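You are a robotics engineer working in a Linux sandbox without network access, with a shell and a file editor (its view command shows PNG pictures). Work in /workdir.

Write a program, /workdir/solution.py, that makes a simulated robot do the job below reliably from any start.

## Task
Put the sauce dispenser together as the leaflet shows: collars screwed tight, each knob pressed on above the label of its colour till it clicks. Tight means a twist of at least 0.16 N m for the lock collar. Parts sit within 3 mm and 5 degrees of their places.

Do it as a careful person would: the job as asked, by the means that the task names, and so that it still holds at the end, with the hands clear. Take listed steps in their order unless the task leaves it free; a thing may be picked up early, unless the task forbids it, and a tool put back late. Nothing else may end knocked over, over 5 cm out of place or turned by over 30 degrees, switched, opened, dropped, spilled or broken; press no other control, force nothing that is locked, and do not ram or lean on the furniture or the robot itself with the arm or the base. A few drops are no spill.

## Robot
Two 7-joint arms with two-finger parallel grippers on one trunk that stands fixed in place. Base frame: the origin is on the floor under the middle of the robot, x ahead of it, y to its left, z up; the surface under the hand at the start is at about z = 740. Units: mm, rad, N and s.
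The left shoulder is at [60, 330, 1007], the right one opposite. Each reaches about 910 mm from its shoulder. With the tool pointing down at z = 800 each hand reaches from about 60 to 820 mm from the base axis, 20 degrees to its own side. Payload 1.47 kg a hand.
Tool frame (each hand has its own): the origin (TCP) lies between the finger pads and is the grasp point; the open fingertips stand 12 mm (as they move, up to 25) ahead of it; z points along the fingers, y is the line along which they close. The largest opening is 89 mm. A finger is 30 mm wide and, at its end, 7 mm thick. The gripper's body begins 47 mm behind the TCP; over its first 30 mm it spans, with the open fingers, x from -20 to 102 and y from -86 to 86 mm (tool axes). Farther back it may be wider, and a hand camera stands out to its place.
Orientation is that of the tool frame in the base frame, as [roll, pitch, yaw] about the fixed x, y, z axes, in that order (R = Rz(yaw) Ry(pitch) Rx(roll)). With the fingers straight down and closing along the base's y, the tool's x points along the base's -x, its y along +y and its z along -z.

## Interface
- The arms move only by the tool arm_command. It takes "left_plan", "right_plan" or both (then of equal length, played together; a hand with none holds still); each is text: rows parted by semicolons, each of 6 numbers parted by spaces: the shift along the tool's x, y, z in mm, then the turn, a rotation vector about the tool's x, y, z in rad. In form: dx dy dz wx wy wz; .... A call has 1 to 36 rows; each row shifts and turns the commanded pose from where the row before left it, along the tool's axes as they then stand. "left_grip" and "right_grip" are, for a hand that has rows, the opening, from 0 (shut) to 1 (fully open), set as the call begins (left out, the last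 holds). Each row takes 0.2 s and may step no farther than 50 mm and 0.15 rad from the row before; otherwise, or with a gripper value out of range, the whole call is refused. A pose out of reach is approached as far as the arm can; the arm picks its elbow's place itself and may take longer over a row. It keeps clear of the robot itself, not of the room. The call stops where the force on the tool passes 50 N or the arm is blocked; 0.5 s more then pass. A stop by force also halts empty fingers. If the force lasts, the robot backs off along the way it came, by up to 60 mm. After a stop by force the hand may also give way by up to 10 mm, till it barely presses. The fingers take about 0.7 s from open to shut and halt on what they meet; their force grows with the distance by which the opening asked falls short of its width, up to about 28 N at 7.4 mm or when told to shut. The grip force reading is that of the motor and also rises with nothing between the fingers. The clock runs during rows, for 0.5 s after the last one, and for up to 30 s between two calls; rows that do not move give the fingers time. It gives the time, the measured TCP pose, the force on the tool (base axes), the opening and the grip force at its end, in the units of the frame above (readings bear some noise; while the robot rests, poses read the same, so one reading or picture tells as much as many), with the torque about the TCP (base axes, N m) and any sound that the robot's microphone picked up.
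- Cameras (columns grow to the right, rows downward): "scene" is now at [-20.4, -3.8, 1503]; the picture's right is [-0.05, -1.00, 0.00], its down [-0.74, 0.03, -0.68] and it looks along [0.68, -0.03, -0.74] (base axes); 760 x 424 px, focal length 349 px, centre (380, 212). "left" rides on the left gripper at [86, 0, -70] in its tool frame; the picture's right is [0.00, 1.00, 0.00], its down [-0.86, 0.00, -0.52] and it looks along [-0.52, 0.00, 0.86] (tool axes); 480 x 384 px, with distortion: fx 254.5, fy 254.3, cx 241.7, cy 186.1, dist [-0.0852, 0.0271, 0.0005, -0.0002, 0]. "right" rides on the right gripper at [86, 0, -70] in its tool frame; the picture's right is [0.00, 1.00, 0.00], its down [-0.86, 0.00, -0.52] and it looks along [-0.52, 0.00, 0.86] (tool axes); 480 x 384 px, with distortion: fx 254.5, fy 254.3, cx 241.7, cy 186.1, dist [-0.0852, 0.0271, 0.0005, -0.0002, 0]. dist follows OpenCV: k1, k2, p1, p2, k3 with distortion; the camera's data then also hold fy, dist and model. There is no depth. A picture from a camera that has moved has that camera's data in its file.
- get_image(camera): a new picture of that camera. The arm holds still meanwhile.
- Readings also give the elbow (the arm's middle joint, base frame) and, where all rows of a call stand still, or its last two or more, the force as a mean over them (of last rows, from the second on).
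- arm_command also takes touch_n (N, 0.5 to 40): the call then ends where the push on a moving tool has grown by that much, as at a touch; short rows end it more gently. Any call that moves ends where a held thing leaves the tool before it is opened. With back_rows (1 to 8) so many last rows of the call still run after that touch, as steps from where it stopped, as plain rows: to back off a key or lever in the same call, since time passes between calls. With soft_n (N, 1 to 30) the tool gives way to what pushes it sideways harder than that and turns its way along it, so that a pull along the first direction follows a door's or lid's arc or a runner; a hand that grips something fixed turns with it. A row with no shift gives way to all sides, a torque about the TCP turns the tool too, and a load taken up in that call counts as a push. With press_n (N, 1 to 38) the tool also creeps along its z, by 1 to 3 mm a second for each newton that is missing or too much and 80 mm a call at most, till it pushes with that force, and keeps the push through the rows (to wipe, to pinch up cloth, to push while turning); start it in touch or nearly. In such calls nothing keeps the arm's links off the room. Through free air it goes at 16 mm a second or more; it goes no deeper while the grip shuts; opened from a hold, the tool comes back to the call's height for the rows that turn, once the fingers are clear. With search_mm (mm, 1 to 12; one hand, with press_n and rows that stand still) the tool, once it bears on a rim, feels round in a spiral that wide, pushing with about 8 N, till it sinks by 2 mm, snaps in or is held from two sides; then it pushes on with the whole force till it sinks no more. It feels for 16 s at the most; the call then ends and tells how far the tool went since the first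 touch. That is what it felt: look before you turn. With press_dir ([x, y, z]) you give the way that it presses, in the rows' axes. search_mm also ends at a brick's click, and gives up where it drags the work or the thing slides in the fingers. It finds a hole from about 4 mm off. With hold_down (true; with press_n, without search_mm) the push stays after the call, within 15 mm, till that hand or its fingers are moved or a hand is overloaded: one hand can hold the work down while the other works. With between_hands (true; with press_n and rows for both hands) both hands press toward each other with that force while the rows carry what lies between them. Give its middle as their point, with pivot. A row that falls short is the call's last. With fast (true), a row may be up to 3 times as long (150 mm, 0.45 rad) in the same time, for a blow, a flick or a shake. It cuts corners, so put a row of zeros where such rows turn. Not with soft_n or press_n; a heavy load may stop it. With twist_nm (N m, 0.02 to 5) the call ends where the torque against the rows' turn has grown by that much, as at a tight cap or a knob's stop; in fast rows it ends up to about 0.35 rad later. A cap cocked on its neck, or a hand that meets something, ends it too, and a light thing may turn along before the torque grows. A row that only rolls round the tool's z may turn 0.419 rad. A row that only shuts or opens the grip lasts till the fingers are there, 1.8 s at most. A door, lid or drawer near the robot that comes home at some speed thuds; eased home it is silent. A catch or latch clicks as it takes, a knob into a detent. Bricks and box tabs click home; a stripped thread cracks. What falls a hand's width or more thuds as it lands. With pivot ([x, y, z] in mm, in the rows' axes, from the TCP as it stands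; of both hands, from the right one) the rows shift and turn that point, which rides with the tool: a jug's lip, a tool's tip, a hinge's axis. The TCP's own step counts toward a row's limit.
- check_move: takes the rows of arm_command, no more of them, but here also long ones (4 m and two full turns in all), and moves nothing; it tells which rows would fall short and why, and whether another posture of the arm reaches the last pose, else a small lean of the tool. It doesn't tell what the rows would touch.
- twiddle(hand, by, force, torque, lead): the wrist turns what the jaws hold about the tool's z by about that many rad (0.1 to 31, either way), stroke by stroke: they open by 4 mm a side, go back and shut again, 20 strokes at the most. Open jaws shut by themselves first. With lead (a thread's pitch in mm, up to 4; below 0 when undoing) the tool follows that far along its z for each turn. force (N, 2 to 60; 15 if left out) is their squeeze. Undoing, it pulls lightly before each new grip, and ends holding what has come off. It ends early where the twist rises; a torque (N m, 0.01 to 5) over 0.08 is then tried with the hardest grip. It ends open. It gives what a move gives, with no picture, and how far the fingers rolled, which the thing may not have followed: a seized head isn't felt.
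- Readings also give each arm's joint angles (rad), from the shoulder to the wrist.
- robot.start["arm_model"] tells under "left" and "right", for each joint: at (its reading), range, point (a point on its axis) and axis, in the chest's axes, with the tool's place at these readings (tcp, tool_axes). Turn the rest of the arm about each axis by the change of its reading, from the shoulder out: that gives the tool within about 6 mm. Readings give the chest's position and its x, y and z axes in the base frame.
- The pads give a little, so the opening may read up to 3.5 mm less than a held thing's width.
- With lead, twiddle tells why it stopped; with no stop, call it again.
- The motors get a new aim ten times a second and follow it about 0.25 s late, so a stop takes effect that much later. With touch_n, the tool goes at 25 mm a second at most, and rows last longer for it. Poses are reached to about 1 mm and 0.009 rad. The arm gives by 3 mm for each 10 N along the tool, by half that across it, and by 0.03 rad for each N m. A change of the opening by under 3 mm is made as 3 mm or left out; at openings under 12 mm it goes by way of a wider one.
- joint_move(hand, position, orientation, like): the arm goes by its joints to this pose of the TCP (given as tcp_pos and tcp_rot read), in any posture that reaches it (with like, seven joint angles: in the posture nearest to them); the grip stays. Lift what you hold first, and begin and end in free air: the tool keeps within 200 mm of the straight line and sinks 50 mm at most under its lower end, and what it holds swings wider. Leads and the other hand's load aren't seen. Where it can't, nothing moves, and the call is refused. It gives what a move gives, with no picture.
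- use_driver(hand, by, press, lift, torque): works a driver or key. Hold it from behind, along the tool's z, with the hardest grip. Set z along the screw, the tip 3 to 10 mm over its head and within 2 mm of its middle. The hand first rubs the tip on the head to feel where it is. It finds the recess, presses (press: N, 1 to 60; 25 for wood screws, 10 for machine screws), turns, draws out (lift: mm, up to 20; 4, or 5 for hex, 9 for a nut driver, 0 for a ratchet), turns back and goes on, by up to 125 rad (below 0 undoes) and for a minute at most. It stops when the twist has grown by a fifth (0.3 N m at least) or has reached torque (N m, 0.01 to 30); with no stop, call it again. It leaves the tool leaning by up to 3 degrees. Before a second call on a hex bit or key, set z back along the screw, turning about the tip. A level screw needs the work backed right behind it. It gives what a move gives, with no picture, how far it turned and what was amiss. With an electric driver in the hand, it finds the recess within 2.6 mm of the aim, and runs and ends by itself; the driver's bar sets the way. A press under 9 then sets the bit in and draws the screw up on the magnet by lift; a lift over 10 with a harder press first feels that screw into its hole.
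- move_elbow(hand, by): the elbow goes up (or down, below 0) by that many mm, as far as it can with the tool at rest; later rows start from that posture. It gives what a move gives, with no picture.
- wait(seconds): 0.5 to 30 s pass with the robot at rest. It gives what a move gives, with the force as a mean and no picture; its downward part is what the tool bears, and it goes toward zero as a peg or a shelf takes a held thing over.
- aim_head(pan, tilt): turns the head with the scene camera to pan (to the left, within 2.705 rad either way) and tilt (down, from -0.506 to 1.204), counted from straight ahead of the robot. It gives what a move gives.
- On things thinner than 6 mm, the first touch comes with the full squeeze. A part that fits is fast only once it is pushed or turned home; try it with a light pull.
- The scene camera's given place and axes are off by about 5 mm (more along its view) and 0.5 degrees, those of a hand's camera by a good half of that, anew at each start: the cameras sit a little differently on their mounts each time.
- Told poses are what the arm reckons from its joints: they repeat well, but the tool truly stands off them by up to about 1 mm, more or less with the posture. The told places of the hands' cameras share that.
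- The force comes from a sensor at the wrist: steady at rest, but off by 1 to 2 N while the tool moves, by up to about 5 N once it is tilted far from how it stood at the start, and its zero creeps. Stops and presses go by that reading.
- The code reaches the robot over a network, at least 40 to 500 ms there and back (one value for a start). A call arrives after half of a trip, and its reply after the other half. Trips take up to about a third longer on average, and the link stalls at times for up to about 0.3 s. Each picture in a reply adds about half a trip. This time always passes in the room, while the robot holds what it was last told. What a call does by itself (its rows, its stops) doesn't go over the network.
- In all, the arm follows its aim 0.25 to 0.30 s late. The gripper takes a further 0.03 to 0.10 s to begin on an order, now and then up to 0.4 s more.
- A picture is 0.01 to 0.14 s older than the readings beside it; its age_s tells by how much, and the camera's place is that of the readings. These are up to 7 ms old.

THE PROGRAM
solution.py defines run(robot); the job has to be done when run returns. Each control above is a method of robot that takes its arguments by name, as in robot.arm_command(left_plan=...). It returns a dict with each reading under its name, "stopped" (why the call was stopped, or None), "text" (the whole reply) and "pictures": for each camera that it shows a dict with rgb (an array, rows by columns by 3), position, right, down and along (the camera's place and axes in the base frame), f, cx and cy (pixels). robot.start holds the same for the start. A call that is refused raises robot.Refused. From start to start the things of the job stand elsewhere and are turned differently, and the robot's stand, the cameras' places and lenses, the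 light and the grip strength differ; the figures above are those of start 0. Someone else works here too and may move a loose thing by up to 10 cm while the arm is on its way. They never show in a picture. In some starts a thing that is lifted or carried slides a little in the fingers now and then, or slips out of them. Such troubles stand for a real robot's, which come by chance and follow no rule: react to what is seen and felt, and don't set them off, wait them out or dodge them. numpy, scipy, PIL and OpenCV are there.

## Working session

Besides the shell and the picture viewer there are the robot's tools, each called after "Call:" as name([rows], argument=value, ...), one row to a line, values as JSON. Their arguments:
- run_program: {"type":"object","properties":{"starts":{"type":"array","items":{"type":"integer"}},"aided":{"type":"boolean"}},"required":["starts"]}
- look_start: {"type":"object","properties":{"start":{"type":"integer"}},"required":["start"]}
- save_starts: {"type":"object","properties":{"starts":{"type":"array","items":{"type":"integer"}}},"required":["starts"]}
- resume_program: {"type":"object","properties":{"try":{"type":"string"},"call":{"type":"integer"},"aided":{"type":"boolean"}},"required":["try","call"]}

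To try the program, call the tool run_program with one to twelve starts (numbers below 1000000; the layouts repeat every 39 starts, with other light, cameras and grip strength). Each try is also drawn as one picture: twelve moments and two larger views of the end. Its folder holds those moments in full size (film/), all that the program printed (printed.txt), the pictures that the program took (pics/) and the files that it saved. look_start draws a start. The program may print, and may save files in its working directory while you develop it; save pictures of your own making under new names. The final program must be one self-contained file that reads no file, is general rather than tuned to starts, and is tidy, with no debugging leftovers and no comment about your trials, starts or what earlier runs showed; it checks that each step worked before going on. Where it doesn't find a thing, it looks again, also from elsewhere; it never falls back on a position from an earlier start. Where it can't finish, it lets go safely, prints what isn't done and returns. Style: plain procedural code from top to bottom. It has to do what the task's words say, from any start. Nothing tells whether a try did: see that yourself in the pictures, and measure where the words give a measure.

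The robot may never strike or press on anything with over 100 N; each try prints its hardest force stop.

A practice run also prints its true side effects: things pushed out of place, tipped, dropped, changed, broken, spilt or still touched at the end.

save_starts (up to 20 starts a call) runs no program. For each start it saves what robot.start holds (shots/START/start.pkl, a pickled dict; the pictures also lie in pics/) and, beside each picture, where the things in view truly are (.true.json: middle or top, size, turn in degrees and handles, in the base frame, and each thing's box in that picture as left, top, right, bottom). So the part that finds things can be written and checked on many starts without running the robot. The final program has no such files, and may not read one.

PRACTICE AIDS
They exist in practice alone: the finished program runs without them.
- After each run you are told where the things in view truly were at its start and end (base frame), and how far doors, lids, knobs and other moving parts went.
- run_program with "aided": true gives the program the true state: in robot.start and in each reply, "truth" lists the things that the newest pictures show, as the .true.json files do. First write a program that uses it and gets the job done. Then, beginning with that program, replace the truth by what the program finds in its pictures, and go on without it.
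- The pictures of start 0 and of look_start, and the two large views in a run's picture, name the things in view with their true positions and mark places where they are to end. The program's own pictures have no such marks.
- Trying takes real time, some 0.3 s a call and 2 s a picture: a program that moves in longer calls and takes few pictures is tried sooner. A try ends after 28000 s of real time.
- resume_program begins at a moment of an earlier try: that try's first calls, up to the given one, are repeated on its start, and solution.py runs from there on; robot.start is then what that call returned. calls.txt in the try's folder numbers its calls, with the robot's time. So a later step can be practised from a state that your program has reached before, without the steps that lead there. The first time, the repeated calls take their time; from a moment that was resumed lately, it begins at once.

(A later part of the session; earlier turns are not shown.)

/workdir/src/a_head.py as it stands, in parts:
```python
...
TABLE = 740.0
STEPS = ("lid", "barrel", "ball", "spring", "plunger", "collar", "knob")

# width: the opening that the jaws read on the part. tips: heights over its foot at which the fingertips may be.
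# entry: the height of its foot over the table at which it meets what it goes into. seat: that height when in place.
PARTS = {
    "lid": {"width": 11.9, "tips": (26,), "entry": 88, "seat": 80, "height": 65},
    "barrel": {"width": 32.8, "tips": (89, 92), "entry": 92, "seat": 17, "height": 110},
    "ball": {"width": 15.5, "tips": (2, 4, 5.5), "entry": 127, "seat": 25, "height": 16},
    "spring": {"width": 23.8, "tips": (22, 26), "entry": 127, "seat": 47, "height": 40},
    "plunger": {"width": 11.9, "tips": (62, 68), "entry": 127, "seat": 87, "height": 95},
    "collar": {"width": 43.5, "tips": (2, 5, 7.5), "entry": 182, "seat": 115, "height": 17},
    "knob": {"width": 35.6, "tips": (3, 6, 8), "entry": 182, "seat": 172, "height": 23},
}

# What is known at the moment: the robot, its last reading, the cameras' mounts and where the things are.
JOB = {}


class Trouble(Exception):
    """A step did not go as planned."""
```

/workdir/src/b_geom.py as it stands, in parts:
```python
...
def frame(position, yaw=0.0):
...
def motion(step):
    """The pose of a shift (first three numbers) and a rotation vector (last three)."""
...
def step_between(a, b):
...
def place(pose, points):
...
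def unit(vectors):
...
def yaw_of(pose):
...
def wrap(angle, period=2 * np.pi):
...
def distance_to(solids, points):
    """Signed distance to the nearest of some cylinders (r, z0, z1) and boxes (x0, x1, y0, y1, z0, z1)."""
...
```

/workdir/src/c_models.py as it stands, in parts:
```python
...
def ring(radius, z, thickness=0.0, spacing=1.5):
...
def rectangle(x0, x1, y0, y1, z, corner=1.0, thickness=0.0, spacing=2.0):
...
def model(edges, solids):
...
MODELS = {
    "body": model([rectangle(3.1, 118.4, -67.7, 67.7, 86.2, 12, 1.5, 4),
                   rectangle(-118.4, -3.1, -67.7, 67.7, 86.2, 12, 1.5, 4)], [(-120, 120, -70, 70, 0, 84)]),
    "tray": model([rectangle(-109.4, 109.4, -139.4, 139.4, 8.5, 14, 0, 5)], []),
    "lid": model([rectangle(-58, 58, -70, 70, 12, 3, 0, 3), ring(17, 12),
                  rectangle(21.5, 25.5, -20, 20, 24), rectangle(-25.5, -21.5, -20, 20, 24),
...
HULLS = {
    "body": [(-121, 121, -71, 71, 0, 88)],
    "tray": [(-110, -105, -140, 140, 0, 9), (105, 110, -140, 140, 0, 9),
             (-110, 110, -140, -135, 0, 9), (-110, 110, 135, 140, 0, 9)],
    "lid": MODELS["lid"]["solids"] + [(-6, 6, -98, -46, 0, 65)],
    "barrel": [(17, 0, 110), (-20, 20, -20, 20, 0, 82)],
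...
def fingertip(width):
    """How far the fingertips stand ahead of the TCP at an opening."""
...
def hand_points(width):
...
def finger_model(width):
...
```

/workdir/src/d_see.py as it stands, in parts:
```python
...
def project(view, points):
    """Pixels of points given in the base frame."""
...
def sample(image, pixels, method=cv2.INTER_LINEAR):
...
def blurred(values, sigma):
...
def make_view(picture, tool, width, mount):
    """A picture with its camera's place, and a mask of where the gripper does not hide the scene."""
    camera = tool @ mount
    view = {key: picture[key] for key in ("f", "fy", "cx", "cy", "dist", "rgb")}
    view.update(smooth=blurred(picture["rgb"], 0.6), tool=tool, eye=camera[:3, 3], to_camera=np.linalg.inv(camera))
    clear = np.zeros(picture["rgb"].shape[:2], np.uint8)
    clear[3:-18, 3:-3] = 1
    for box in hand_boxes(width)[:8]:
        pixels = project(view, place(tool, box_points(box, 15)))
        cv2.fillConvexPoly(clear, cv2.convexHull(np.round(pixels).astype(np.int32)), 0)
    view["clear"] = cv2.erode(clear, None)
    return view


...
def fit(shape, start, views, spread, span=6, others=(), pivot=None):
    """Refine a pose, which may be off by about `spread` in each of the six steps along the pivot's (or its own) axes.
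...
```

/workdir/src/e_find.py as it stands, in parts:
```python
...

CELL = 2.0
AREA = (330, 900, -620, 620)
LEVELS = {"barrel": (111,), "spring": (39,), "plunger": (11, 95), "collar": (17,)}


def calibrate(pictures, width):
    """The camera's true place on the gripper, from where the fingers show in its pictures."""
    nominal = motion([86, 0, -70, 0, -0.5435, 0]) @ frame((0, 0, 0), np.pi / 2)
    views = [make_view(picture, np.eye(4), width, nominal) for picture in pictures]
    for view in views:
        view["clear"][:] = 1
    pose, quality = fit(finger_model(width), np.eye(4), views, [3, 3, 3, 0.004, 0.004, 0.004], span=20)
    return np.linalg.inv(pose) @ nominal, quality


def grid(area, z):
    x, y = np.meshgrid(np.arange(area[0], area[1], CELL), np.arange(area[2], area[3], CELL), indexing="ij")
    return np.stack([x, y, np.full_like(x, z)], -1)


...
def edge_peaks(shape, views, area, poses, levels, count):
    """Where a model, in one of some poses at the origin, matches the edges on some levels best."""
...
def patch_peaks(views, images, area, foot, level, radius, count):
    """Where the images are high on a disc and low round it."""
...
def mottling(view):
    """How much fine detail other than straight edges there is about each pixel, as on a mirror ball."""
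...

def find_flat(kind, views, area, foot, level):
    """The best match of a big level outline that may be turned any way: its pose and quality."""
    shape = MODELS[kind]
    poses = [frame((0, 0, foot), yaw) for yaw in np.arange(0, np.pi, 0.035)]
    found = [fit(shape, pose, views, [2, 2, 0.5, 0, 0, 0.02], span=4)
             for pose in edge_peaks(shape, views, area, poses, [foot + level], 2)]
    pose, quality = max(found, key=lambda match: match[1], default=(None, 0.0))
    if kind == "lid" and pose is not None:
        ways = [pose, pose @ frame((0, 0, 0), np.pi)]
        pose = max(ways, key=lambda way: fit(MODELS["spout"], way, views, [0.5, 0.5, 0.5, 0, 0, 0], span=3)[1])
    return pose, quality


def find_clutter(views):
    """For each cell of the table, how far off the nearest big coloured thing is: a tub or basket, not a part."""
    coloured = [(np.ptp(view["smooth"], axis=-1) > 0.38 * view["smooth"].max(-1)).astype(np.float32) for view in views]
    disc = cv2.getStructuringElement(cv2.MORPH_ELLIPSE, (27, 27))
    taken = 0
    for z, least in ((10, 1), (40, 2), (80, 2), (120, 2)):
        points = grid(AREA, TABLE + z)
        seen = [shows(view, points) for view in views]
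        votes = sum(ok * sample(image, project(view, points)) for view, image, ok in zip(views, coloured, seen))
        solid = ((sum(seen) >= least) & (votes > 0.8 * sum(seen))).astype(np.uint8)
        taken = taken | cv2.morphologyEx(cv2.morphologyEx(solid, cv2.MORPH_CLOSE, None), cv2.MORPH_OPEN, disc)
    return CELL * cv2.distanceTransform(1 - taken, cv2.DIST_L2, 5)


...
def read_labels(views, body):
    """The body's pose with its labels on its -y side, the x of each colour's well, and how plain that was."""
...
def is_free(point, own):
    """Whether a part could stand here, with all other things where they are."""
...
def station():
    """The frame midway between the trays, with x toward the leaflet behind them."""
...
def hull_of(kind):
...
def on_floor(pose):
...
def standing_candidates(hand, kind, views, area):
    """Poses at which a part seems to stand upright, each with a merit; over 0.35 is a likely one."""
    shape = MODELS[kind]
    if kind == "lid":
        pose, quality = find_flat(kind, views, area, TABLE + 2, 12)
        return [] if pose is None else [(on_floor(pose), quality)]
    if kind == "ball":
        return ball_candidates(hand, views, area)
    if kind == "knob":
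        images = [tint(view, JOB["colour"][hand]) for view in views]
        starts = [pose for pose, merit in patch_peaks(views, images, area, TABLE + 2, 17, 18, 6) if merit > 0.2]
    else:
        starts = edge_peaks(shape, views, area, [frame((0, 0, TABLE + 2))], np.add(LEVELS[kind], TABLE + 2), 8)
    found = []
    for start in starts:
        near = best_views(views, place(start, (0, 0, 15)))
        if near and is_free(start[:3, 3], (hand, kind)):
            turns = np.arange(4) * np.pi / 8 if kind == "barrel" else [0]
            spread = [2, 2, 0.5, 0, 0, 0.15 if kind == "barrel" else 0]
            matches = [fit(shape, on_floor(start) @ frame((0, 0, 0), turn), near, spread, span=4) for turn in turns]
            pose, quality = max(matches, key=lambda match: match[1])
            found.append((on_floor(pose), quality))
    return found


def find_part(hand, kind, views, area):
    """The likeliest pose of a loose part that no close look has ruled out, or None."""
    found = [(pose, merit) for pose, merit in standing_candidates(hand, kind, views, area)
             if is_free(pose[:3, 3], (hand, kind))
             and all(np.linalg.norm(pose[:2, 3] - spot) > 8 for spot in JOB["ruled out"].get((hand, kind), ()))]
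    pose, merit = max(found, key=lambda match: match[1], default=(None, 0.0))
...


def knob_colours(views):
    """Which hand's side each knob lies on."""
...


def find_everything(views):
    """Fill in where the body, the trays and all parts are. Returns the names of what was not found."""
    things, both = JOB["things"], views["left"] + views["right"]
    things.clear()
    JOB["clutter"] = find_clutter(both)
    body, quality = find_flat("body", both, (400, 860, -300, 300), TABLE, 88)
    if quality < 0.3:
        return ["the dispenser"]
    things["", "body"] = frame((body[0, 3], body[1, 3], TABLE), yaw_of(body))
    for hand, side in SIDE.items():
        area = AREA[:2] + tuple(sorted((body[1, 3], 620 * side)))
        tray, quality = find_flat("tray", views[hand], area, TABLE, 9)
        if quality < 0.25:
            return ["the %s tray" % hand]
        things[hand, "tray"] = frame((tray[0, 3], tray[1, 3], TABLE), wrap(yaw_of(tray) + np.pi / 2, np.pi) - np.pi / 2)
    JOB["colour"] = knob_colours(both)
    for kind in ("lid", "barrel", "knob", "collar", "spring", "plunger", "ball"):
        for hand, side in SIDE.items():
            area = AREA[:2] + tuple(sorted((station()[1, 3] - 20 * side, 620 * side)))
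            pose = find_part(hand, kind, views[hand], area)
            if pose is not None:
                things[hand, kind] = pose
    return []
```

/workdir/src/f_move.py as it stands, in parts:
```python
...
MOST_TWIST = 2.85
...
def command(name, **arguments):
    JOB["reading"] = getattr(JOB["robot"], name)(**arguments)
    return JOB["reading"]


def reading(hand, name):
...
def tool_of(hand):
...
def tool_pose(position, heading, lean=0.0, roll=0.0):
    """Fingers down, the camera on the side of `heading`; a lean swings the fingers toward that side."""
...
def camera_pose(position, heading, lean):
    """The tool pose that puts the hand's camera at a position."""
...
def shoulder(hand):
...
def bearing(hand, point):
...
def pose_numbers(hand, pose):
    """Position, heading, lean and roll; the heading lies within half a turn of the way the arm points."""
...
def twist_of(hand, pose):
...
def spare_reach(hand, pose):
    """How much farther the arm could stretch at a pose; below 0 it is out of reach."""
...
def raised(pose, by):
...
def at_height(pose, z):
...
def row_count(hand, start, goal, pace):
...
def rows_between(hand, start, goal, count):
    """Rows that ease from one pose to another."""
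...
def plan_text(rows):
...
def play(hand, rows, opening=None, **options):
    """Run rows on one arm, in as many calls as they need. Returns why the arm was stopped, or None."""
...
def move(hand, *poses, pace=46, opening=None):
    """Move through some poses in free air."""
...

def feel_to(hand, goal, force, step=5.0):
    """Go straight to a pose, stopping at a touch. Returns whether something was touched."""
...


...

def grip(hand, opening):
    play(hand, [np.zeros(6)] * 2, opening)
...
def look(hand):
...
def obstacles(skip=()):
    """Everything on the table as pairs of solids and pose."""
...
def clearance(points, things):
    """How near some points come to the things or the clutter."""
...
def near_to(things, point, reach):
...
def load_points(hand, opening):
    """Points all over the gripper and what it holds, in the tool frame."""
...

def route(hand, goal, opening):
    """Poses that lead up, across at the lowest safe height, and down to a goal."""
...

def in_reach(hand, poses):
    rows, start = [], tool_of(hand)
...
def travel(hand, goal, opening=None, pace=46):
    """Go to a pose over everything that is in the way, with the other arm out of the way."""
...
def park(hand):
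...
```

View /tmp/m.png

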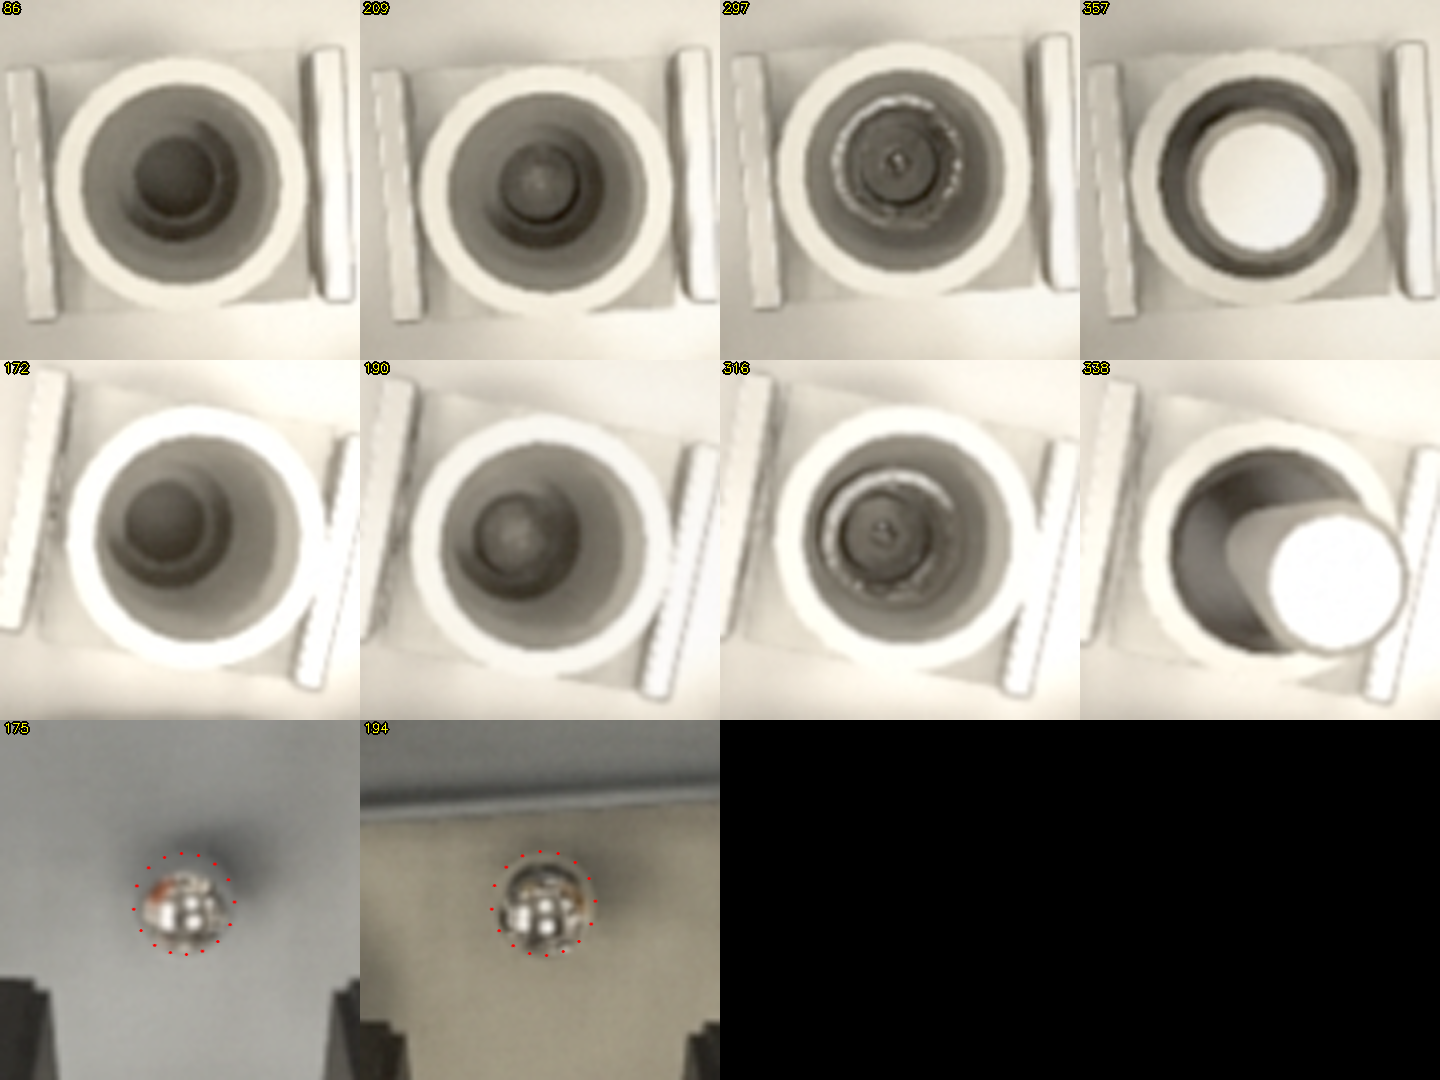

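```bash
cd /workdir; cp -r src /tmp/src_v1; python3 - <<'EOF'
def sub(path,old,new):
    s=open(path).read();assert s.count(old)==1,(path,old,s.count(old));open(path,'w').write(s.replace(old,new))
def between(path,a,b,new):
    s=open(path).read();i=s.index(a);j=s.index(b,i) if b else len(s);open(path,'w').write(s[:i]+new+s[j:])
A='src/a_head.py';E='src/e_find.py';F='src/f_move.py';G='src/g_task.py'
between(A,'# width: the opening','# What is known','''# width: the opening that the jaws read on the part. tips: heights over its foot at which the fingertips may be.
# seat: the height of its foot over the table when it is in place. rest: that height when the hand lets go of it.
PARTS = {
    "lid": {"width": 11.9, "height": 65, "tips": (26,), "seat": 80, "rest": 80},
    "barrel": {"width": 32.8, "height": 110, "tips": (90, 93), "seat": 17, "rest": 17},
    "ball": {"width": 15.5, "height": 16, "tips": (2, 4, 5.5), "seat": 25, "rest": 129},
    "spring": {"width": 23.8, "height": 40, "tips": (22, 26), "seat": 47, "rest": 109},
    "plunger": {"width": 11.9, "height": 95, "tips": (62, 68), "seat": 87, "rest": 87},
    "collar": {"width": 43.5, "height": 17, "tips": (2, 5, 7.5), "seat": 115, "rest": 121},
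    "knob": {"width": 35.6, "height": 23, "tips": (3, 6, 8), "seat": 172, "rest": 174},
}

# The narrow places that each part passes on its way down: the thing that it meets there, how high the part's foot
# then is over that thing's foot, the play to each side, and the step by which a part that sticks there is turned.
GATES = {
    "lid": [("body", 88, 1.2, 0.006)],
    "barrel": [("lid", 12, 0.8, 0), ("lid", -51, 1.0, 0.035)],
    "ball": [("barrel", 110, 5, 0)],
    "spring": [("barrel", 110, 1.2, 0)],
    "plunger": [("barrel", 110, 0.8, 0)],
    "collar": [("plunger", 95, 1.2, 0), ("barrel", 110, 0.7, 0)],
    "knob": [("plunger", 95, 0.9, 0)],
}

''')
# ---- finding
between(E,'def calibrate(','def grid(','''def calibrate(views):
    """The camera's true place on the gripper, from where the fingers show in its views."""
    width = views[0]["width"]
    views = [make_view(view, np.eye(4), width, NOMINAL_MOUNT) for view in views]
    for view in views:
        view["clear"][:] = 1
    pose, quality = fit(finger_model(width), np.eye(4), views, [3, 3, 3, 0.004, 0.004, 0.004], span=20)
    return np.linalg.inv(pose) @ NOMINAL_MOUNT, quality


''')
sub(E,'CELL = 2.0\n','NOMINAL_MOUNT = motion([86, 0, -70, 0, -0.5435, 0]) @ frame((0, 0, 0), np.pi / 2)\nCELL = 2.0\n')
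sub('src/d_see.py','''    view.update(smooth=blurred(picture["rgb"], 0.6), tool=tool, eye=camera[:3, 3], to_camera=np.linalg.inv(camera))''','''    view.update(smooth=blurred(picture["rgb"], 0.6), tool=tool, width=width,
                eye=camera[:3, 3], to_camera=np.linalg.inv(camera))''')
between(E,'def find_flat(','def find_clutter(','''def find_flat(shape, views, area, foot, level):
    """The best match of a big level outline that may be turned any way: its pose and quality."""
    poses = [frame((0, 0, foot), yaw) for yaw in np.arange(0, 2 * np.pi if "one way" in shape else np.pi, 0.035)]
    found = [fit(shape, pose, views, [2, 2, 0.5, 0, 0, 0.02], span=4)
             for pose in edge_peaks(shape, views, area, poses, [foot + level], 2)]
    return max(found, key=lambda match: match[1], default=(None, 0.0))


def spout_way(pose, views):
    """A lid's pose, or that pose turned half round, whichever shows the spout."""
    ways = [pose, pose @ frame((0, 0, 0), np.pi)]
    return max(ways, key=lambda way: fit(MODELS["spout"], way, views, [0.5, 0.5, 0.5, 0, 0, 0], span=3)[1])


''')
sub(E,'''        pose, quality = find_flat(kind, views, area, TABLE + 2, 12)
        return [] if pose is None else [(on_floor(pose), quality)]''','''        pose, quality = find_flat(shape, views, area, TABLE + 2, 12)
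        return [] if pose is None else [(on_floor(spout_way(pose, views)), quality)]''')
between(E,'def find_part(','def knob_colours(','''def side_area(hand, overlap):
    """The half of the table on a hand's side, and a strip of the other half."""
    return AREA[:2] + tuple(sorted((station()[1, 3] - overlap * SIDE[hand], AREA[3] * SIDE[hand])))


def find_part(hand, kind, views, area):
    """The likeliest pose of a loose part, or None. Places where it was sought in vain count for less."""
    found = [(pose, merit * 0.6 ** sum(np.linalg.norm(pose[:2, 3] - spot) < 8 for spot in JOB["misses"][hand, kind]))
             for pose, merit in standing_candidates(hand, kind, views, area) if is_free(pose[:3, 3], (hand, kind))]
    pose, merit = max(found, key=lambda match: match[1], default=(None, 0.0))
    return pose if merit > (0.2 if kind == "ball" else 0.33) else None


''')
between(E,'def find_everything(',None,'''def find_everything(views):
    """Fill in where the dispenser, the trays and the parts are. Returns whether dispenser and trays were found."""
    things, both = JOB["things"], views["left"] + views["right"]
    things.clear()
    JOB["clutter"] = find_clutter(both)
    body, quality = find_flat(MODELS["body"], both, BODY_AREA, TABLE, 88)
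    if quality < 0.3:
        return False
    things["", "body"] = frame((body[0, 3], body[1, 3], TABLE), yaw_of(body))
    for hand, side in SIDE.items():
        area = AREA[:2] + tuple(sorted((body[1, 3], AREA[3] * side)))
        tray, quality = find_flat(MODELS["tray"], views[hand], area, TABLE, 9)
        if quality < 0.25:
            return False
        things[hand, "tray"] = frame((tray[0, 3], tray[1, 3], TABLE), wrap(yaw_of(tray) + np.pi / 2, np.pi) - np.pi / 2)
    JOB["colour"] = knob_colours(both)
    for kind in ("lid", "barrel", "knob", "collar", "spring", "plunger", "ball"):
        for hand in SIDE:
            pose = find_part(hand, kind, views[hand], side_area(hand, 20))
            if pose is not None:
                things[hand, kind] = pose
    return True
''')
sub(E,'AREA = (330, 900, -620, 620)\n','AREA = (330, 900, -620, 620)\nBODY_AREA = (400, 860, -300, 300)\n')
sub(E,'np.arange(0, 2 * np.pi if "one way" in shape else np.pi, 0.035)','np.arange(0, np.pi, 0.035)')
# ---- moving
sub(F,'''    JOB["reading"] = getattr(JOB["robot"], name)(**arguments)
''','''    JOB["reading"] = getattr(JOB["robot"], name)(**arguments)
    JOB["heard"] += str(JOB["reading"].get("heard") or "")
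''')
between(F,'def feel_to(','def grip(','''def shift_rows(hand, shift, step):
    """Rows of at most some length that shift the tool by a vector of the base frame."""
    count = int(np.ceil(np.linalg.norm(shift) / step))
    return [np.r_[np.array(shift) @ tool_of(hand)[:3, :3] / count, 0, 0, 0] for _ in range(count)]


def feel_down(hand, quickly, slowly=0.0, force=4):
    """Lower the tool, the last stretch slowly, and stop at a touch. Returns whether something was touched."""
    rows = shift_rows(hand, (0, 0, -max(quickly, 0)), 4.8) + shift_rows(hand, (0, 0, -slowly), 1.2)
    return bool(play(hand, rows, touch_n=force))


def lift(hand, by, pace=20):
    move(hand, raised(tool_of(hand), by), pace=pace)


def align(hand, goal, point):
    """Go to a pose, and correct till a point that rides with the tool is right over its place."""
    move(hand, goal, pace=12)
    for _ in range(3):
        miss = (place(goal, point) - place(tool_of(hand), point)) * (1, 1, 0)
        if np.linalg.norm(miss) < 0.4:
            break
        play(hand, shift_rows(hand, 0.55 * miss - (0, 0, 0.5), 10))


''')
between(F,'def route(','def in_reach(','''def within_reach(hand, pose):
    """A pose, leant outward as far as the arm needs to reach it."""
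    ahead = bearing(hand, pose[:3, 3])
    for lean in np.arange(0, 0.5, 0.03):
        leant = frame(pose[:3, 3]) @ motion([0, 0, 0, lean * np.sin(ahead), -lean * np.cos(ahead), 0])
        leant = leant @ frame(-pose[:3, 3]) @ pose
        if spare_reach(hand, leant) > 12:
            break
    return leant


def route(hand, goal, opening):
    """Poses that lead up, across at the lowest safe height, and down to a goal."""
    start = tool_of(hand)
    points = np.vstack([load_points(hand, width)[::2] for width in (reading(hand, "width"), opening)])
    things = obstacles()

    def crossing(z):
        return [within_reach(hand, at_height(end, z)) if z > end[2, 3] + 1 else end for end in (start, goal)]

    z = min(start[2, 3], goal[2, 3])
    change = pose_numbers(hand, goal) - pose_numbers(hand, start)
    for share in np.linspace(0, 1, 2 + int(np.linalg.norm(change[:2]) / 20 + abs(change[3]) / 0.25)):
        near = near_to(things, start[:2, 3] + share * change[:2], 220)
        while z < 1120:
            first, last = (pose_numbers(hand, end) for end in crossing(z))
            numbers = first + share * (last - first)
            if clearance(place(at_height(tool_pose(numbers[:3], *numbers[3:]), z), points), near) > 14:
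                break
            z += 6
    return crossing(z) + [goal]


''')
EOF
cat > src/g_task.py <<'EOF'


# ---------------------------------------------------------------- looking round

# Where the left hand's camera goes to see the table: x, y, heading and lean. The right one mirrors it.
SURVEY = ((540, 390, 0, 0.45), (740, 390, 0, 0.45), (640, 400, 1.4, 0.15),
          (760, 130, 0, 0.4), (620, 85, -1.4, 0.1), (570, 130, 0, 0.45))
EASY_JOINTS = [0.3, -0.6, -0.4, 2.3, -0.3, 0.8, 0.0]


def survey_pose(hand, stop, nearer=0):
    x, y, heading, lean = stop
    return camera_pose((x - nearer, y * SIDE[hand], 1070), heading * SIDE[hand], lean)


def survey(hands, nearer=0):
    """Views of the whole table, taken by hands that are already high above it."""
    views = {hand: [] for hand in hands}
    for stop in SURVEY:
        ends = {hand: (hand, tool_of(hand), survey_pose(hand, stop, nearer)) for hand in hands}
        count = max(row_count(*ends[hand], 46) for hand in hands)
        command("arm_command", **{hand + "_grip": 1.0 for hand in hands},
                **{hand + "_plan": plan_text(rows_between(*ends[hand], count)) for hand in hands})
        for hand in hands:
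            views[hand].append(look(hand))
    return views


def take_stock():
    """Both hands look over the table; the same pictures calibrate their cameras. Returns all their views."""
    for hand in SIDE:
        pose = survey_pose(hand, SURVEY[0])
        command("joint_move", hand=hand, position=pose[:3, 3].tolist(), like=EASY_JOINTS,
                orientation=Rotation.from_matrix(pose[:3, :3]).as_euler("xyz").tolist())
    views = {hand: [] for hand in SIDE}
    for nearer in (0, 50, 100):
        qualities = []
        for hand, new in survey(SIDE, nearer).items():
            JOB["mount"][hand], quality = calibrate(views[hand] + new)
            views[hand] = [make_view(v, v["tool"], v["width"], JOB["mount"][hand]) for v in views[hand] + new]
            qualities.append(quality)
        if min(qualities) > 0.5 and find_everything(views):
            return views["left"] + views["right"]
    raise Trouble("the dispenser and its trays are not to be seen")


def search_for(hand, kind):
    """Look over the table again for a part that is not where it was thought to be."""
    views = []
    for nearer in (0, 60):
        travel(hand, survey_pose(hand, SURVEY[0], nearer), opening=89)
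        views += survey([hand], nearer)[hand]
        pose = find_part(hand, kind, views, side_area(hand, 130))
        if pose is not None:
            JOB["things"][hand, kind] = pose
            return
    raise Trouble("the %s is not to be found" % kind)


def look_down_from(hand, point, heights, leans=(0.4, 0.54, 0.2, 0.0)):
    """A view with the camera straight over a point, from the first pose that is clear and in reach, or None."""
    opening = None if hand in JOB["held"] else 89
    things, points = near_to(obstacles(), point, 260), load_points(hand, opening or reading(hand, "width"))
    for z in heights:
        for lean in leans:
            for turn in (0, 0.6, -0.6, 1.2, -1.2):
                pose = camera_pose((point[0], point[1], z), bearing(hand, point) + turn, lean)
                if spare_reach(hand, pose) > 8 and clearance(place(pose, points), things) > 15:
                    travel(hand, pose, opening=opening)
                    return look(hand)
    return None


def find_labels(views):
    """Read which well is whose, with a look at each long side if the views at hand do not show it."""
    body = JOB["things"]["", "body"]
    pose, wells, plain = read_labels(views, body)
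    for side in sorted((-1, 1), key=lambda side: place(body, (0, side, 0))[0]):
        for out in (200, 170, 140):
            if plain < 0.25:
                point = place(body, (0, side * out, 0))
                view = look_down_from("left" if point[1] > 0 else "right", point, [1040], leans=[0.54])
                views = views + [view] * (view is not None)
                pose, wells, plain = read_labels(views, body)
    if plain < 0.12:
        raise Trouble("the labels could not be read")
    JOB["things"]["", "body"] = pose
    JOB["well"] = {hand: wells[JOB["colour"][hand]] for hand in SIDE}


# ---------------------------------------------------------------- the dispenser's body

def well_pose(hand, body=None):
    return (JOB["things"]["", "body"] if body is None else body) @ frame((JOB["well"][hand], 0, 0))


def body_model():
    """The dispenser's outline from above, with the lids that are on it."""
    edges = MODELS["body"]["edges"]
    for hand, x in JOB["well"].items():
        if (hand, "lid") in JOB["done"]:
            lid = MODELS["lid"]["edges"] + (x, 0, PARTS["lid"]["seat"], 0, 0, 0, 0)
            edges = np.vstack([edges[edges[:, 0] * x < 0], lid])
    return model([edges], MODELS["body"]["solids"])


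def measure_body(hand):
    """Look at the dispenser from over a hand's well; if it has been moved, so has all that is on it."""
    things, shape = JOB["things"], body_model()
    for heights in ([1030, 1060, 1090], [1090, 1060], [1060]):
        body, view = things["", "body"], look_down_from(hand, well_pose(hand)[:3, 3], heights)
        if view is None:
            break
        pose, quality = fit(shape, body, [view], [4, 4, 0.4, 0, 0, 0.03], span=12)
        if quality < 0.4:
            pose, quality = find_flat(shape, [view], BODY_AREA, TABLE, 88)
            if quality < 0.3:
                continue
            pose = pose @ frame((0, 0, 0), np.pi * (pose[:3, 0] @ body[:3, 0] < 0))
        moved = np.linalg.norm((pose - body)[:2, 3])
        things["", "body"] = pose
        for key in JOB["done"] if moved > 4 else ():
            things[key] = at_height(pose, body[2, 3]) @ np.linalg.inv(body) @ things[key]
        if moved < 30:
            JOB["overhead"][hand] = view
            return
    raise Trouble("the dispenser is not to be seen")


def out_of_reach(body):
    """By how much the wells and spouts lie too far from the arms that serve them."""
    return max(np.linalg.norm((place(well_pose(hand, body), spot) - shoulder(hand))[:2]) - limit
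               for hand in SIDE for spot, limit in (((0, 0, 0), 662), ((0, -58, 0), 690)))


def plan_slide():
    """The shortest clear slide of the dispenser that brings both wells within reach."""
    body = JOB["things"]["", "body"]
    edge = place(body, rectangle(-121, 121, -71, 71, 5, 0, 0, 6)[:, :3])
    things = near_to(obstacles(skip=[("", "body")]), body[:3, 3], 400)
    parts = [(hull_of(key[1]), pose) for key, pose in JOB["things"].items() if key[1] in STEPS]
    needed = min(clearance(edge, things) - 1.5, 8)
    shifts = [np.array([x, y, 0]) for x in range(0, -241, -6) for y in range(-120, 121, 6)]
    best, best_cost = None, np.inf
    for shift in sorted((s for s in shifts if out_of_reach(frame(s) @ body) < -3), key=np.linalg.norm):
        if np.linalg.norm(shift) > best_cost:
            break
        cost = np.linalg.norm(shift) + 2 * max(30 - clearance(edge + shift, parts), 0)
        swept = np.vstack([edge + shift * share for share in np.linspace(0, 1, 16)])
        if cost < best_cost and clearance(swept, things) > needed:
            best, best_cost = shift, cost
    if best is None:
        raise Trouble("there is no room to bring the dispenser within reach")
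    return best


def slide_body(hand):
    """Take the dispenser by the wall between its wells and draw it nearer."""
    body, shift = JOB["things"]["", "body"], plan_slide()
    holds = [body @ tool_pose((0, y, 84), heading, lean) for lean in (0, 0.2, 0.4, 0.55)
             for y in (0, -25, 25, -45, 45) for heading in (np.pi / 2, -np.pi / 2)]
    holds = [hold for hold in holds if spare_reach(hand, raised(hold, 45)) > 8 and abs(twist_of(hand, hold)) < 2.2]
    if not holds:
        raise Trouble("the dispenser is out of reach")
    travel(hand, raised(holds[0], 45), opening=34)
    if not feel_down(hand, 45, force=6) and 3 < grip(hand, 0) < 16:
        before = tool_of(hand)
        play(hand, shift_rows(hand, shift, 8))
        JOB["things"]["", "body"] = frame((tool_of(hand) - before)[:3, 3] * (1, 1, 0)) @ body
    grip(hand, 34)
    lift(hand, 45)


def bring_body_within_reach():
    if out_of_reach(JOB["things"]["", "body"]) < 6:
        return
    hand = min(SIDE, key=lambda side: np.linalg.norm(JOB["things"]["", "body"][:3, 3] - shoulder(side)))
    for _ in range(5):
        measure_body(hand)
        if out_of_reach(JOB["things"]["", "body"]) < 6:
            return
        slide_body(hand)
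    raise Trouble("the dispenser could not be brought within reach")


# ---------------------------------------------------------------- picking up

def grasp_options(hand, kind):
    """Ways to grip a standing part, cheapest first, as cost, tool pose and opening."""
    part, pose = PARTS[kind], JOB["things"][hand, kind]
    spot, headings = (0, 0), bearing(hand, pose[:3, 3]) + np.arange(-15, 16) * 0.18
    if kind == "lid":
        spot, headings = (0, -58.5), yaw_of(pose) + np.array([0.5, -0.5]) * np.pi
    offsets = {"lid": [0], "ball": (0, 5, -5, 9, -9), "collar": (0, 6, -6), "knob": (0, 6, -6)}.get(kind, (0, 5, -5))
    options = []
    for lean in (0, 0.2, -0.2, 0.38, -0.38, 0.55):
        for heading in headings:
            turned = tool_pose((0, 0, 0), heading, lean)
            twist = abs(wrap(heading - bearing(hand, pose[:3, 3])))
            for rank, tips in enumerate(part["tips"]):
                for offset in offsets:
                    tool = (frame(place(pose, spot + (tips + 8,))) @ turned
                            @ frame((-offset, 0, 8 - fingertip(part["width"]))))
                    cost = 40 * abs(lean) + 3 * rank + abs(offset) + 1.5 * twist + 10 * max(twist - 2.2, 0)
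                    if twist < MOST_TWIST and spare_reach(hand, raised(tool, hover_height(kind))) > 6:
                        options += [(cost, tool, part["width"] + 17), (cost + 5, tool, part["width"] + 9)]
    return sorted(options, key=lambda option: option[0])


def hover_height(kind):
    """How far over its grip the hand stops for a last look at a part."""
    return max(PARTS[kind]["height"] - PARTS[kind]["tips"][0] + 20, 40)


def tightness(gap):
    """The cost of passing something at a distance."""
    return 0.5 * max(10 - gap, 0) ** 2 + 25 * max(2 - gap, 0) if gap > 0 else np.inf


def plan_grasp(hand, kind):
    """The tool pose and opening that grip a part with the most room."""
    pose, width = JOB["things"][hand, kind], PARTS[kind]["width"]
    things = near_to(obstacles(skip=[(hand, kind)]), pose[:3, 3], 200)
    things = [(solids, at) for solids, at in things if kind != "ball" or np.linalg.norm((at - pose)[:2, 3]) > 4]
    own = MODELS[kind]["solids"] or HULLS[kind]
    shut, opened, ranked = np.vstack(hand_points(width)), {}, []
    for cost, tool, opening in grasp_options(hand, kind):
        if len(ranked) >= 6 and cost > ranked[5][0]:
            break
        if opening not in opened:
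            opened[opening] = np.vstack([shut, *hand_points(opening)])
        points = place(tool, opened[opening])
        if points[:, 2].min() < pose[2, 3] + 1 or distance_to(own, place(np.linalg.inv(pose), points)).min() < -1.5:
            continue
        if kind == "lid":
            cost += 100 * (abs(twist_of(hand, well_pose(hand) @ np.linalg.inv(pose) @ tool)) > MOST_TWIST)
        cost += tightness(clearance(points, things))
        if cost < np.inf:
            ranked = sorted(ranked + [(cost, tool, opening)], key=lambda option: option[0])
    for _, tool, opening in ranked[:6]:
        if in_reach(hand, route(hand, raised(tool, hover_height(kind)), opening) + [tool]):
            return tool, opening
    raise Trouble("there is no room to grip the %s" % kind)


def give_up_place(hand, kind, why):
    JOB["misses"][hand, kind].append(JOB["things"].pop((hand, kind))[:2, 3])
    raise Trouble(why)


def measure_loose(hand, kind, view):
    """The pose of a standing part, from a close view of where it is thought to be."""
    pose, least = JOB["things"][hand, kind], 0.33
    if kind == "ball":
        area = (pose[0, 3] - 40, pose[0, 3] + 40, pose[1, 3] - 40, pose[1, 3] + 40)
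        found = [at for at, merit in patch_peaks([view], [mottling(view)], area, pose[2, 3], 8, 8, 4)
                 if merit > 0.7 and np.linalg.norm((at - pose)[:2, 3]) < 8]
        pose, least = (found[0], 0) if found else (pose, np.inf)
    turn = {"lid": 0.02, "barrel": 0.08}.get(kind, 0)
    pose, quality = fit(MODELS[kind], pose, [view], [2, 2, 0.3, 0, 0, turn], span=5 if kind == "ball" else 10)
    if quality < least:
        give_up_place(hand, kind, "the %s is not where it was" % kind)
    return pose


def pick_up(hand, kind):
    part, things, above = PARTS[kind], JOB["things"], hover_height(kind)
    # Seen from the side, a spring's coils leave its middle in doubt.
    overhead = look_down_from(hand, things[hand, kind][:3, 3], range(920, 1060, 30)) if kind == "spring" else None
    if overhead is not None:
        things[hand, kind] = measure_loose(hand, kind, overhead)
    tool, opening = plan_grasp(hand, kind)
    travel(hand, raised(tool, above), opening=opening)
    before, pose = things[hand, kind], measure_loose(hand, kind, look(hand))
    if overhead is not None and np.linalg.norm((pose - before)[:3, 3]) < 3.5:
        pose = before
    tool = pose @ np.linalg.inv(before) @ tool if kind == "lid" else frame((pose - before)[:3, 3]) @ tool
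    move(hand, raised(tool, above - 12))
    feel_down(hand, tool_of(hand)[2, 3] - tool[2, 3], force=5)
    reached = tool_of(hand)
    if reached[2, 3] > tool[2, 3] + 3 or abs(grip(hand, 0) - part["width"]) > 3.5:
        grip(hand, opening)
        move(hand, raised(tool, above))
        give_up_place(hand, kind, "the jaws did not close on the %s" % kind)
    if kind == "lid":
        JOB["bench"][hand] = pose
        way = np.sign((np.linalg.inv(reached) @ pose)[0, 1])
        pose = frame(pose[:3, 3], pose_numbers(hand, reached)[3] - way * np.pi / 2)
    held = np.linalg.inv(reached) @ pose
    held[1, 3] = 0
    JOB["held"][hand] = (kind, held)
    del things[hand, kind]
    lift(hand, 35, pace=15)
    check_grip(hand)


def check_grip(hand):
    kind = JOB["held"][hand][0]
    if abs(reading(hand, "width") - PARTS[kind]["width"]) > 4:
        del JOB["held"][hand]
        raise Trouble("the %s slipped out of the fingers" % kind)


def held_pose(hand):
    return tool_of(hand) @ JOB["held"][hand][1]


def let_go(hand, rise):
    kind, held = JOB["held"].pop(hand)
    JOB["things"][hand, kind] = tool_of(hand) @ held
    grip(hand, PARTS[kind]["width"] + 10)
    if rise:
        lift(hand, rise)


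def set_down(hand):
    """Stand what a hand holds on the free place where its lid lay."""
    kind, held = JOB["held"][hand]
    bench = JOB["bench"][hand]
    ways = [bench @ frame((0, 0, 0), turn) @ np.linalg.inv(held) for turn in np.arange(1 if kind == "lid" else 12) * 0.52]
    tool = min(ways, key=lambda way: abs(twist_of(hand, way)))
    travel(hand, raised(tool, 35), pace=36)
    check_grip(hand)
    feel_down(hand, 20, 22)
    let_go(hand, hover_height(kind))
    JOB["things"][hand, kind] = on_floor(JOB["things"][hand, kind])


# ---------------------------------------------------------------- putting in

# By how much an opening may lie off the place where it is seen.
OFFSETS = np.stack(np.meshgrid(*[np.arange(-4, 4.1, 0.25)] * 2), -1).reshape(-1, 2)
# How far each thing may be off its known pose when it is measured again.
SPREADS = {"body": [1, 1, 0.4, 0, 0, 0.006], "lid": [1, 1, 0.4, 0.003, 0.003, 0.01],
           "barrel": [1, 1, 0.4, 0.003, 0.003, 0.03], "plunger": [0.5, 0.5, 0.4, 0.01, 0.01, 0],
           "collar": [1, 1, 0.4, 0.003, 0.003, 0], "knob": [1, 1, 0.4, 0.003, 0.003, 0]}


def key_of(hand, kind):
    return ("", kind) if kind == "body" else (hand, kind)


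def measure_held(hand, view, slide):
    """Update how the part lies in the fingers, where it can swing and may have slid down by up to `slide`."""
    kind, held = JOB["held"][hand]
    if kind in ("ball", "spring"):
        return
    spread = [1.2, 0.2, 2.0 if slide else 0.3, 0.004, 0.05, {"lid": 0.01, "barrel": 0.04}.get(kind, 0)]
    found = []
    for drop in range(0, slide + 1, 5):
        start, pivot = raised(view["tool"] @ held, -drop), view["tool"] @ frame((0, 0, 15))
        pose, quality = fit(MODELS[kind], start, [view], spread, span=14, pivot=pivot)
        found.append((quality - 0.008 * drop, pose))
    quality, pose = max(found, key=lambda match: match[0])
    if quality > 0.25:
        JOB["held"][hand] = (kind, np.linalg.inv(view["tool"]) @ pose)


def measure_seated(hand, kind, view, spread=None):
    """Match a thing at a hand's well to a view, together with the last one from above if it has not moved since."""
    key = key_of(hand, kind)
    shape, start = MODELS["stem" if kind == "plunger" else kind], JOB["things"][key]
    others = [(MODELS[k]["solids"], JOB["things"][h, k]) for h, k in JOB["done"]
              if k in ("lid", "collar") and (h, k) != key]
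    if hand in JOB["held"]:
        others.append((hull_of(JOB["held"][hand][0]), held_pose(hand)))
    pose, quality = fit(shape, start, [view], spread or SPREADS[kind], span=8, others=others)
    if hand in JOB["held"] and np.linalg.norm((pose - start)[:2, 3]) < 1.5:
        view["load"] = others.pop()
        pose, quality = fit(shape, start, [JOB["overhead"][hand], view], SPREADS[kind], span=4, others=others)
    return pose, quality


def measure_target(hand, kind, view):
    """Update the pose of the thing that a part goes into. Returns whether it was seen."""
    pose, quality = measure_seated(hand, kind, view)
    if quality > 0.3:
        JOB["things"][key_of(hand, kind)] = pose
    return quality > 0.3


def gate_pose(hand, gate):
    """Where a part's foot is as it comes to a gate."""
    kind, height = gate[:2]
    target = well_pose(hand) if kind == "body" else JOB["things"][hand, kind]
    return frame(place(target, (0, 0, height)), yaw_of(target))


def plan_insertion(hand, kind):
    """How far to turn a part about the upright so that the hand has the most room while putting it in."""
    held, entry = JOB["held"][hand][1], gate_pose(hand, GATES[kind][0])
    things = near_to(obstacles(skip=[(hand, "plunger"), (hand, "barrel"), (hand, "collar")]), entry[:3, 3], 200)
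    points = np.vstack(hand_points(PARTS[kind]["width"] + 12))
    count = {"lid": 1, "barrel": 4}.get(kind, 24)
    ranked = []
    for turn in np.arange(count) * 2 * np.pi / count:
        tool = entry @ frame((0, 0, 0), turn) @ np.linalg.inv(held)
        gap = clearance(place(raised(tool, TABLE + PARTS[kind]["rest"] - entry[2, 3]), points), things)
        twist, short = abs(twist_of(hand, tool)), max(8 - spare_reach(hand, raised(tool, 40)), 0)
        ranked.append((min(tightness(gap), 100) + 3 * twist + 500 * (twist > MOST_TWIST) + 20 * short, turn))
    return min(ranked)[1]


def tool_over(hand, gate, turn, height, aim=(0, 0)):
    """The tool pose that holds the part upright at some height over a gate."""
    foot = frame((*aim, height)) @ gate_pose(hand, gate) @ frame((0, 0, 0), turn)
    return foot @ np.linalg.inv(JOB["held"][hand][1])


def chance(misses, play_room, doubt):
    """How likely a part goes in when it is set down off the middle."""
    return 1 / (1 + np.exp((np.linalg.norm(misses, axis=-1) - play_room) / doubt))


def pass_gate(hand, gate, turn):
    """Lower the part through a gate. Each time it lands on the rim, that rules out some places for the opening."""
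    target, _, play_room, sway = gate
    along, across = (OFFSETS @ unit(tool_of(hand)[:2, axis]) for axis in (0, 1))
    belief = (1 + (along / 1.8) ** 2 + (across / 1.1) ** 2) ** -3
    for attempt in range(14):
        aim = OFFSETS[np.argmax(chance(OFFSETS[:, None] - OFFSETS, play_room, 0.25) @ belief)]
        nudge = sway * (0, 0, 1, -1, 0, 2, -2)[attempt % 7]
        align(hand, tool_over(hand, gate, turn + nudge, 5, aim), JOB["held"][hand][1][:3, 3])
        rim = gate_pose(hand, gate)[:3, 3]
        touched = feel_down(hand, 0, held_pose(hand)[2, 3] - rim[2] + 6.5)
        check_grip(hand)
        offset = held_pose(hand)[:3, 3] - rim
        if not touched or offset[2] < -4:
            return
        belief *= 1 - 0.85 * chance(OFFSETS - offset[:2], play_room, 0.15)
        JOB["held"][hand] = (JOB["held"][hand][0], np.linalg.inv(tool_of(hand)) @ raised(held_pose(hand), -offset[2]))
        lift(hand, 7, pace=7)
        view = look(hand)
        measure_held(hand, view, 0)
        measure_target(hand, target, view)
    raise Trouble("the %s does not go in" % JOB["held"][hand][0])


def approach(hand, kind):
    """Carry a part over its well and measure both. Returns how the part is turned there."""
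    gate = GATES[kind][0]
    for _ in range(3):
        turn = plan_insertion(hand, kind)
        travel(hand, tool_over(hand, gate, turn, 35 if gate[0] == "plunger" else 24), pace=36)
        check_grip(hand)
        view = look(hand)
        measure_held(hand, view, 10)
        if measure_target(hand, gate[0], view):
            return turn
        measure_body(hand)
    raise Trouble("the place for the %s is not to be seen" % kind)


def insert(hand, kind):
    """Lower a part into its well till it rests there, or can drop the rest of the way. The fingers keep hold."""
    turn, gates, rest = approach(hand, kind), GATES[kind], TABLE + PARTS[kind]["rest"]
    if kind == "ball":
        move(hand, tool_over(hand, gates[0], turn, 10), pace=12)
    else:
        pass_gate(hand, gates[0], turn)
    for gate in gates[1:]:
        feel_down(hand, held_pose(hand)[2, 3] - gate_pose(hand, gate)[2, 3] - 9, force=6)
        view = look(hand)
        measure_held(hand, view, 0)
        measure_target(hand, gate[0], view)
        pass_gate(hand, gate, turn)
    way = held_pose(hand)[2, 3] - rest
    if kind in ("ball", "spring"):
        feel_down(hand, way)
    elif abs(reading(hand, "wrist_force")[2]) < 30 and not feel_down(hand, way - 4, min(way, 4) + 5):
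        raise Trouble("the %s finds nothing to rest on" % kind)
    check_grip(hand)


def screw_collar(hand):
    """Turn the collar down the barrel's thread, stroke by stroke, till it is tight."""
    axis, width = place(JOB["things"][hand, "barrel"], (0, 0, 110)), PARTS["collar"]["width"]
    lead, turned = 3.0 / (2 * np.pi), 0.0
    for _ in range(7):
        z = axis[2] - 3.5 - min(turned, 12.5) * lead + fingertip(width)
        start = tool_pose((axis[0], axis[1], z), bearing(hand, axis) + 2.3)
        back = pose_numbers(hand, start)[3] - pose_numbers(hand, tool_of(hand))[3]
        if step_between(at_height(tool_of(hand), z)[:], start) is not None and turned:
            play(hand, [(0, 0, 0, 0, 0, -back / 14)] * 14)
        move(hand, start)
        if abs(grip(hand, 0) - width) > 4:
            grip(hand, width + 9)
            raise Trouble("the jaws did not close on the collar")
        steps = []
        while sum(steps) < 4.5:
            steps.append(0.25 if turned + sum(steps) < 10.5 else 0.125)
        before = pose_numbers(hand, tool_of(hand))[3]
        stopped = play(hand, [(0, 0, step * lead, 0, 0, step) for step in steps], twist_nm=0.1)
        tight = bool(stopped) and tighten(hand)
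        turned += before - pose_numbers(hand, tool_of(hand))[3]
        grip(hand, width + 9)
        if tight:
            # The barrel has turned along until its flange met the rails: set it midway between them again.
            grip(hand, 0)
            play(hand, [(0, 0, 0, 0, 0, -0.0125)] * 4)
            grip(hand, width + 9)
            return turned
    raise Trouble("the collar does not come tight")


def tighten(hand):
    """Turn on in small steps. Returns whether the twist has come well over what counts as tight."""
    for _ in range(12):
        play(hand, [(0, 0, 0, 0, 0, 0.05), np.zeros(6)])
        if reading(hand, "torque")[2] > 0.24:
            return True
    return False


def press_knob(hand):
    """Press on the knob's top with the shut fingertips till it clicks."""
    top = place(JOB["things"][hand, "plunger"], (0, 0, 95)) + (0, 0, 15)
    grip(hand, 0)
    move(hand, tool_pose(top + (0, 0, fingertip(0) + 7), pose_numbers(hand, tool_of(hand))[3]), pace=12)
    if feel_down(hand, 0, 14, force=3):
        for force in (26, 36):
            if "snap" not in JOB["heard"]:
                play(hand, [np.zeros(6)] * 8, press_n=force)
    lift(hand, 30)
    if "snap" not in JOB["heard"]:
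        raise Trouble("the knob did not click")


# ---------------------------------------------------------------- checking, and the job as a whole

def look_into_well(hand, kind):
    """A view from straight over the well, as near as the parts in it allow."""
    centre = JOB["things"][hand, kind if kind in ("lid", "barrel") else "barrel"][:3, 3]
    view = look_down_from(hand, centre, range(1000, 1100, 15))
    if view is None:
        raise Trouble("the %s well is out of reach" % hand)
    return view


def bore_contrast(hand, kind, view):
    """How much brighter than the bore's wall the place of the ball or of the spring's top coil looks from above."""
    barrel = measure_seated(hand, "barrel", view)[0]
    height, radii = (22, (0.5, 2, 3.5)) if kind == "ball" else (68, (10, 11, 12))
    rings = [ring(radius, height, spacing=1e3)[:, :3] for radius in radii] + [ring(13, 90, spacing=1e3)[:, :3]]
    light = sample(view["smooth"], project(view, place(barrel, rings))).mean(-1)
    return light[:3].max(0).mean() / light[3].mean()


def verify(hand, kind):
    """Whether a look from above shows the part in its place."""
    things, seat = JOB["things"], TABLE + PARTS[kind]["seat"]
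    things[hand, kind] = frame((*things[hand, kind][:2, 3], seat), yaw_of(things[hand, kind]))
    before, view = JOB["overhead"][hand], look_into_well(hand, kind)
    if kind in ("ball", "spring"):
        good = bore_contrast(hand, kind, view) > 1.0 * bore_contrast(hand, kind, before)
    else:
        pose, quality = measure_seated(hand, kind, view, np.add(SPREADS[kind], (0.5, 0.5, 2, 0.015, 0.015, 0)).tolist())
        good = quality > 0.35 and abs(pose[2, 3] - seat) < 3.5 and pose[2, 2] > np.cos(0.05)
    JOB["overhead"][hand] = view
    for target in ("lid", "barrel", "plunger"):
        if (hand, target) in things and STEPS.index(target) <= STEPS.index(kind) < STEPS.index(target) + 4:
            measure_target(hand, target, view)
    return good


def install(hand, kind):
    if (hand, kind) not in JOB["things"]:
        search_for(hand, kind)
    if kind == "lid":
        measure_body(hand)
    JOB["heard"] = ""
    pick_up(hand, kind)
    insert(hand, kind)
    let_go(hand, 0 if kind == "collar" else hover_height(kind))
    if kind == "collar":
        screw_collar(hand)
        lift(hand, 80, pace=30)
    if kind == "knob":
        press_knob(hand)
    if not verify(hand, kind):
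        print("doubt", hand, kind)
    JOB["done"].append((hand, kind))


def assemble():
    find_labels(take_stock())
    bring_body_within_reach()
    hands = list(SIDE)
    for kind in STEPS:
        for hand in hands:
            for attempt in range(4):
                try:
                    install(hand, kind)
                    break
                except Trouble as trouble:
                    print("%s %s: %s" % (hand, kind, trouble))
                    if hand in JOB["held"]:
                        set_down(hand)
                    if attempt == 3 or "not to be found" in str(trouble):
                        raise
        hands.reverse()


def run(robot):
    JOB.clear()
    JOB.update(robot=robot, reading=robot.start, heard="", mount=dict.fromkeys(SIDE, NOMINAL_MOUNT), things={},
               misses={(hand, kind): [] for hand in SIDE for kind in STEPS}, held={}, done=[], overhead={}, bench={})
    try:
        assemble()
    except (Trouble, robot.Refused) as trouble:
        print("Not finished:", trouble)
    for hand in SIDE:
        park(hand)
EOF
python3 - <<'EOF'
def sub(path,old,new):
    s=open(path).read();assert s.count(old)==1,(path,old,s.count(old));open(path,'w').write(s.replace(old,new))
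G='/workdir/src/g_task.py'
sub(G,'''        if step_between(at_height(tool_of(hand), z)[:], start) is not None and turned:
''','''        if turned:
''')
sub(G,'''    elif abs(reading(hand, "wrist_force")[2]) < 30 and not feel_down(hand, way - 4, min(way, 4) + 5):
        raise''','''    elif way > 1.5 and not feel_down(hand, way - 4, min(way, 4) + 5):
        raise''')
EOF
```

```text
(no output)
```

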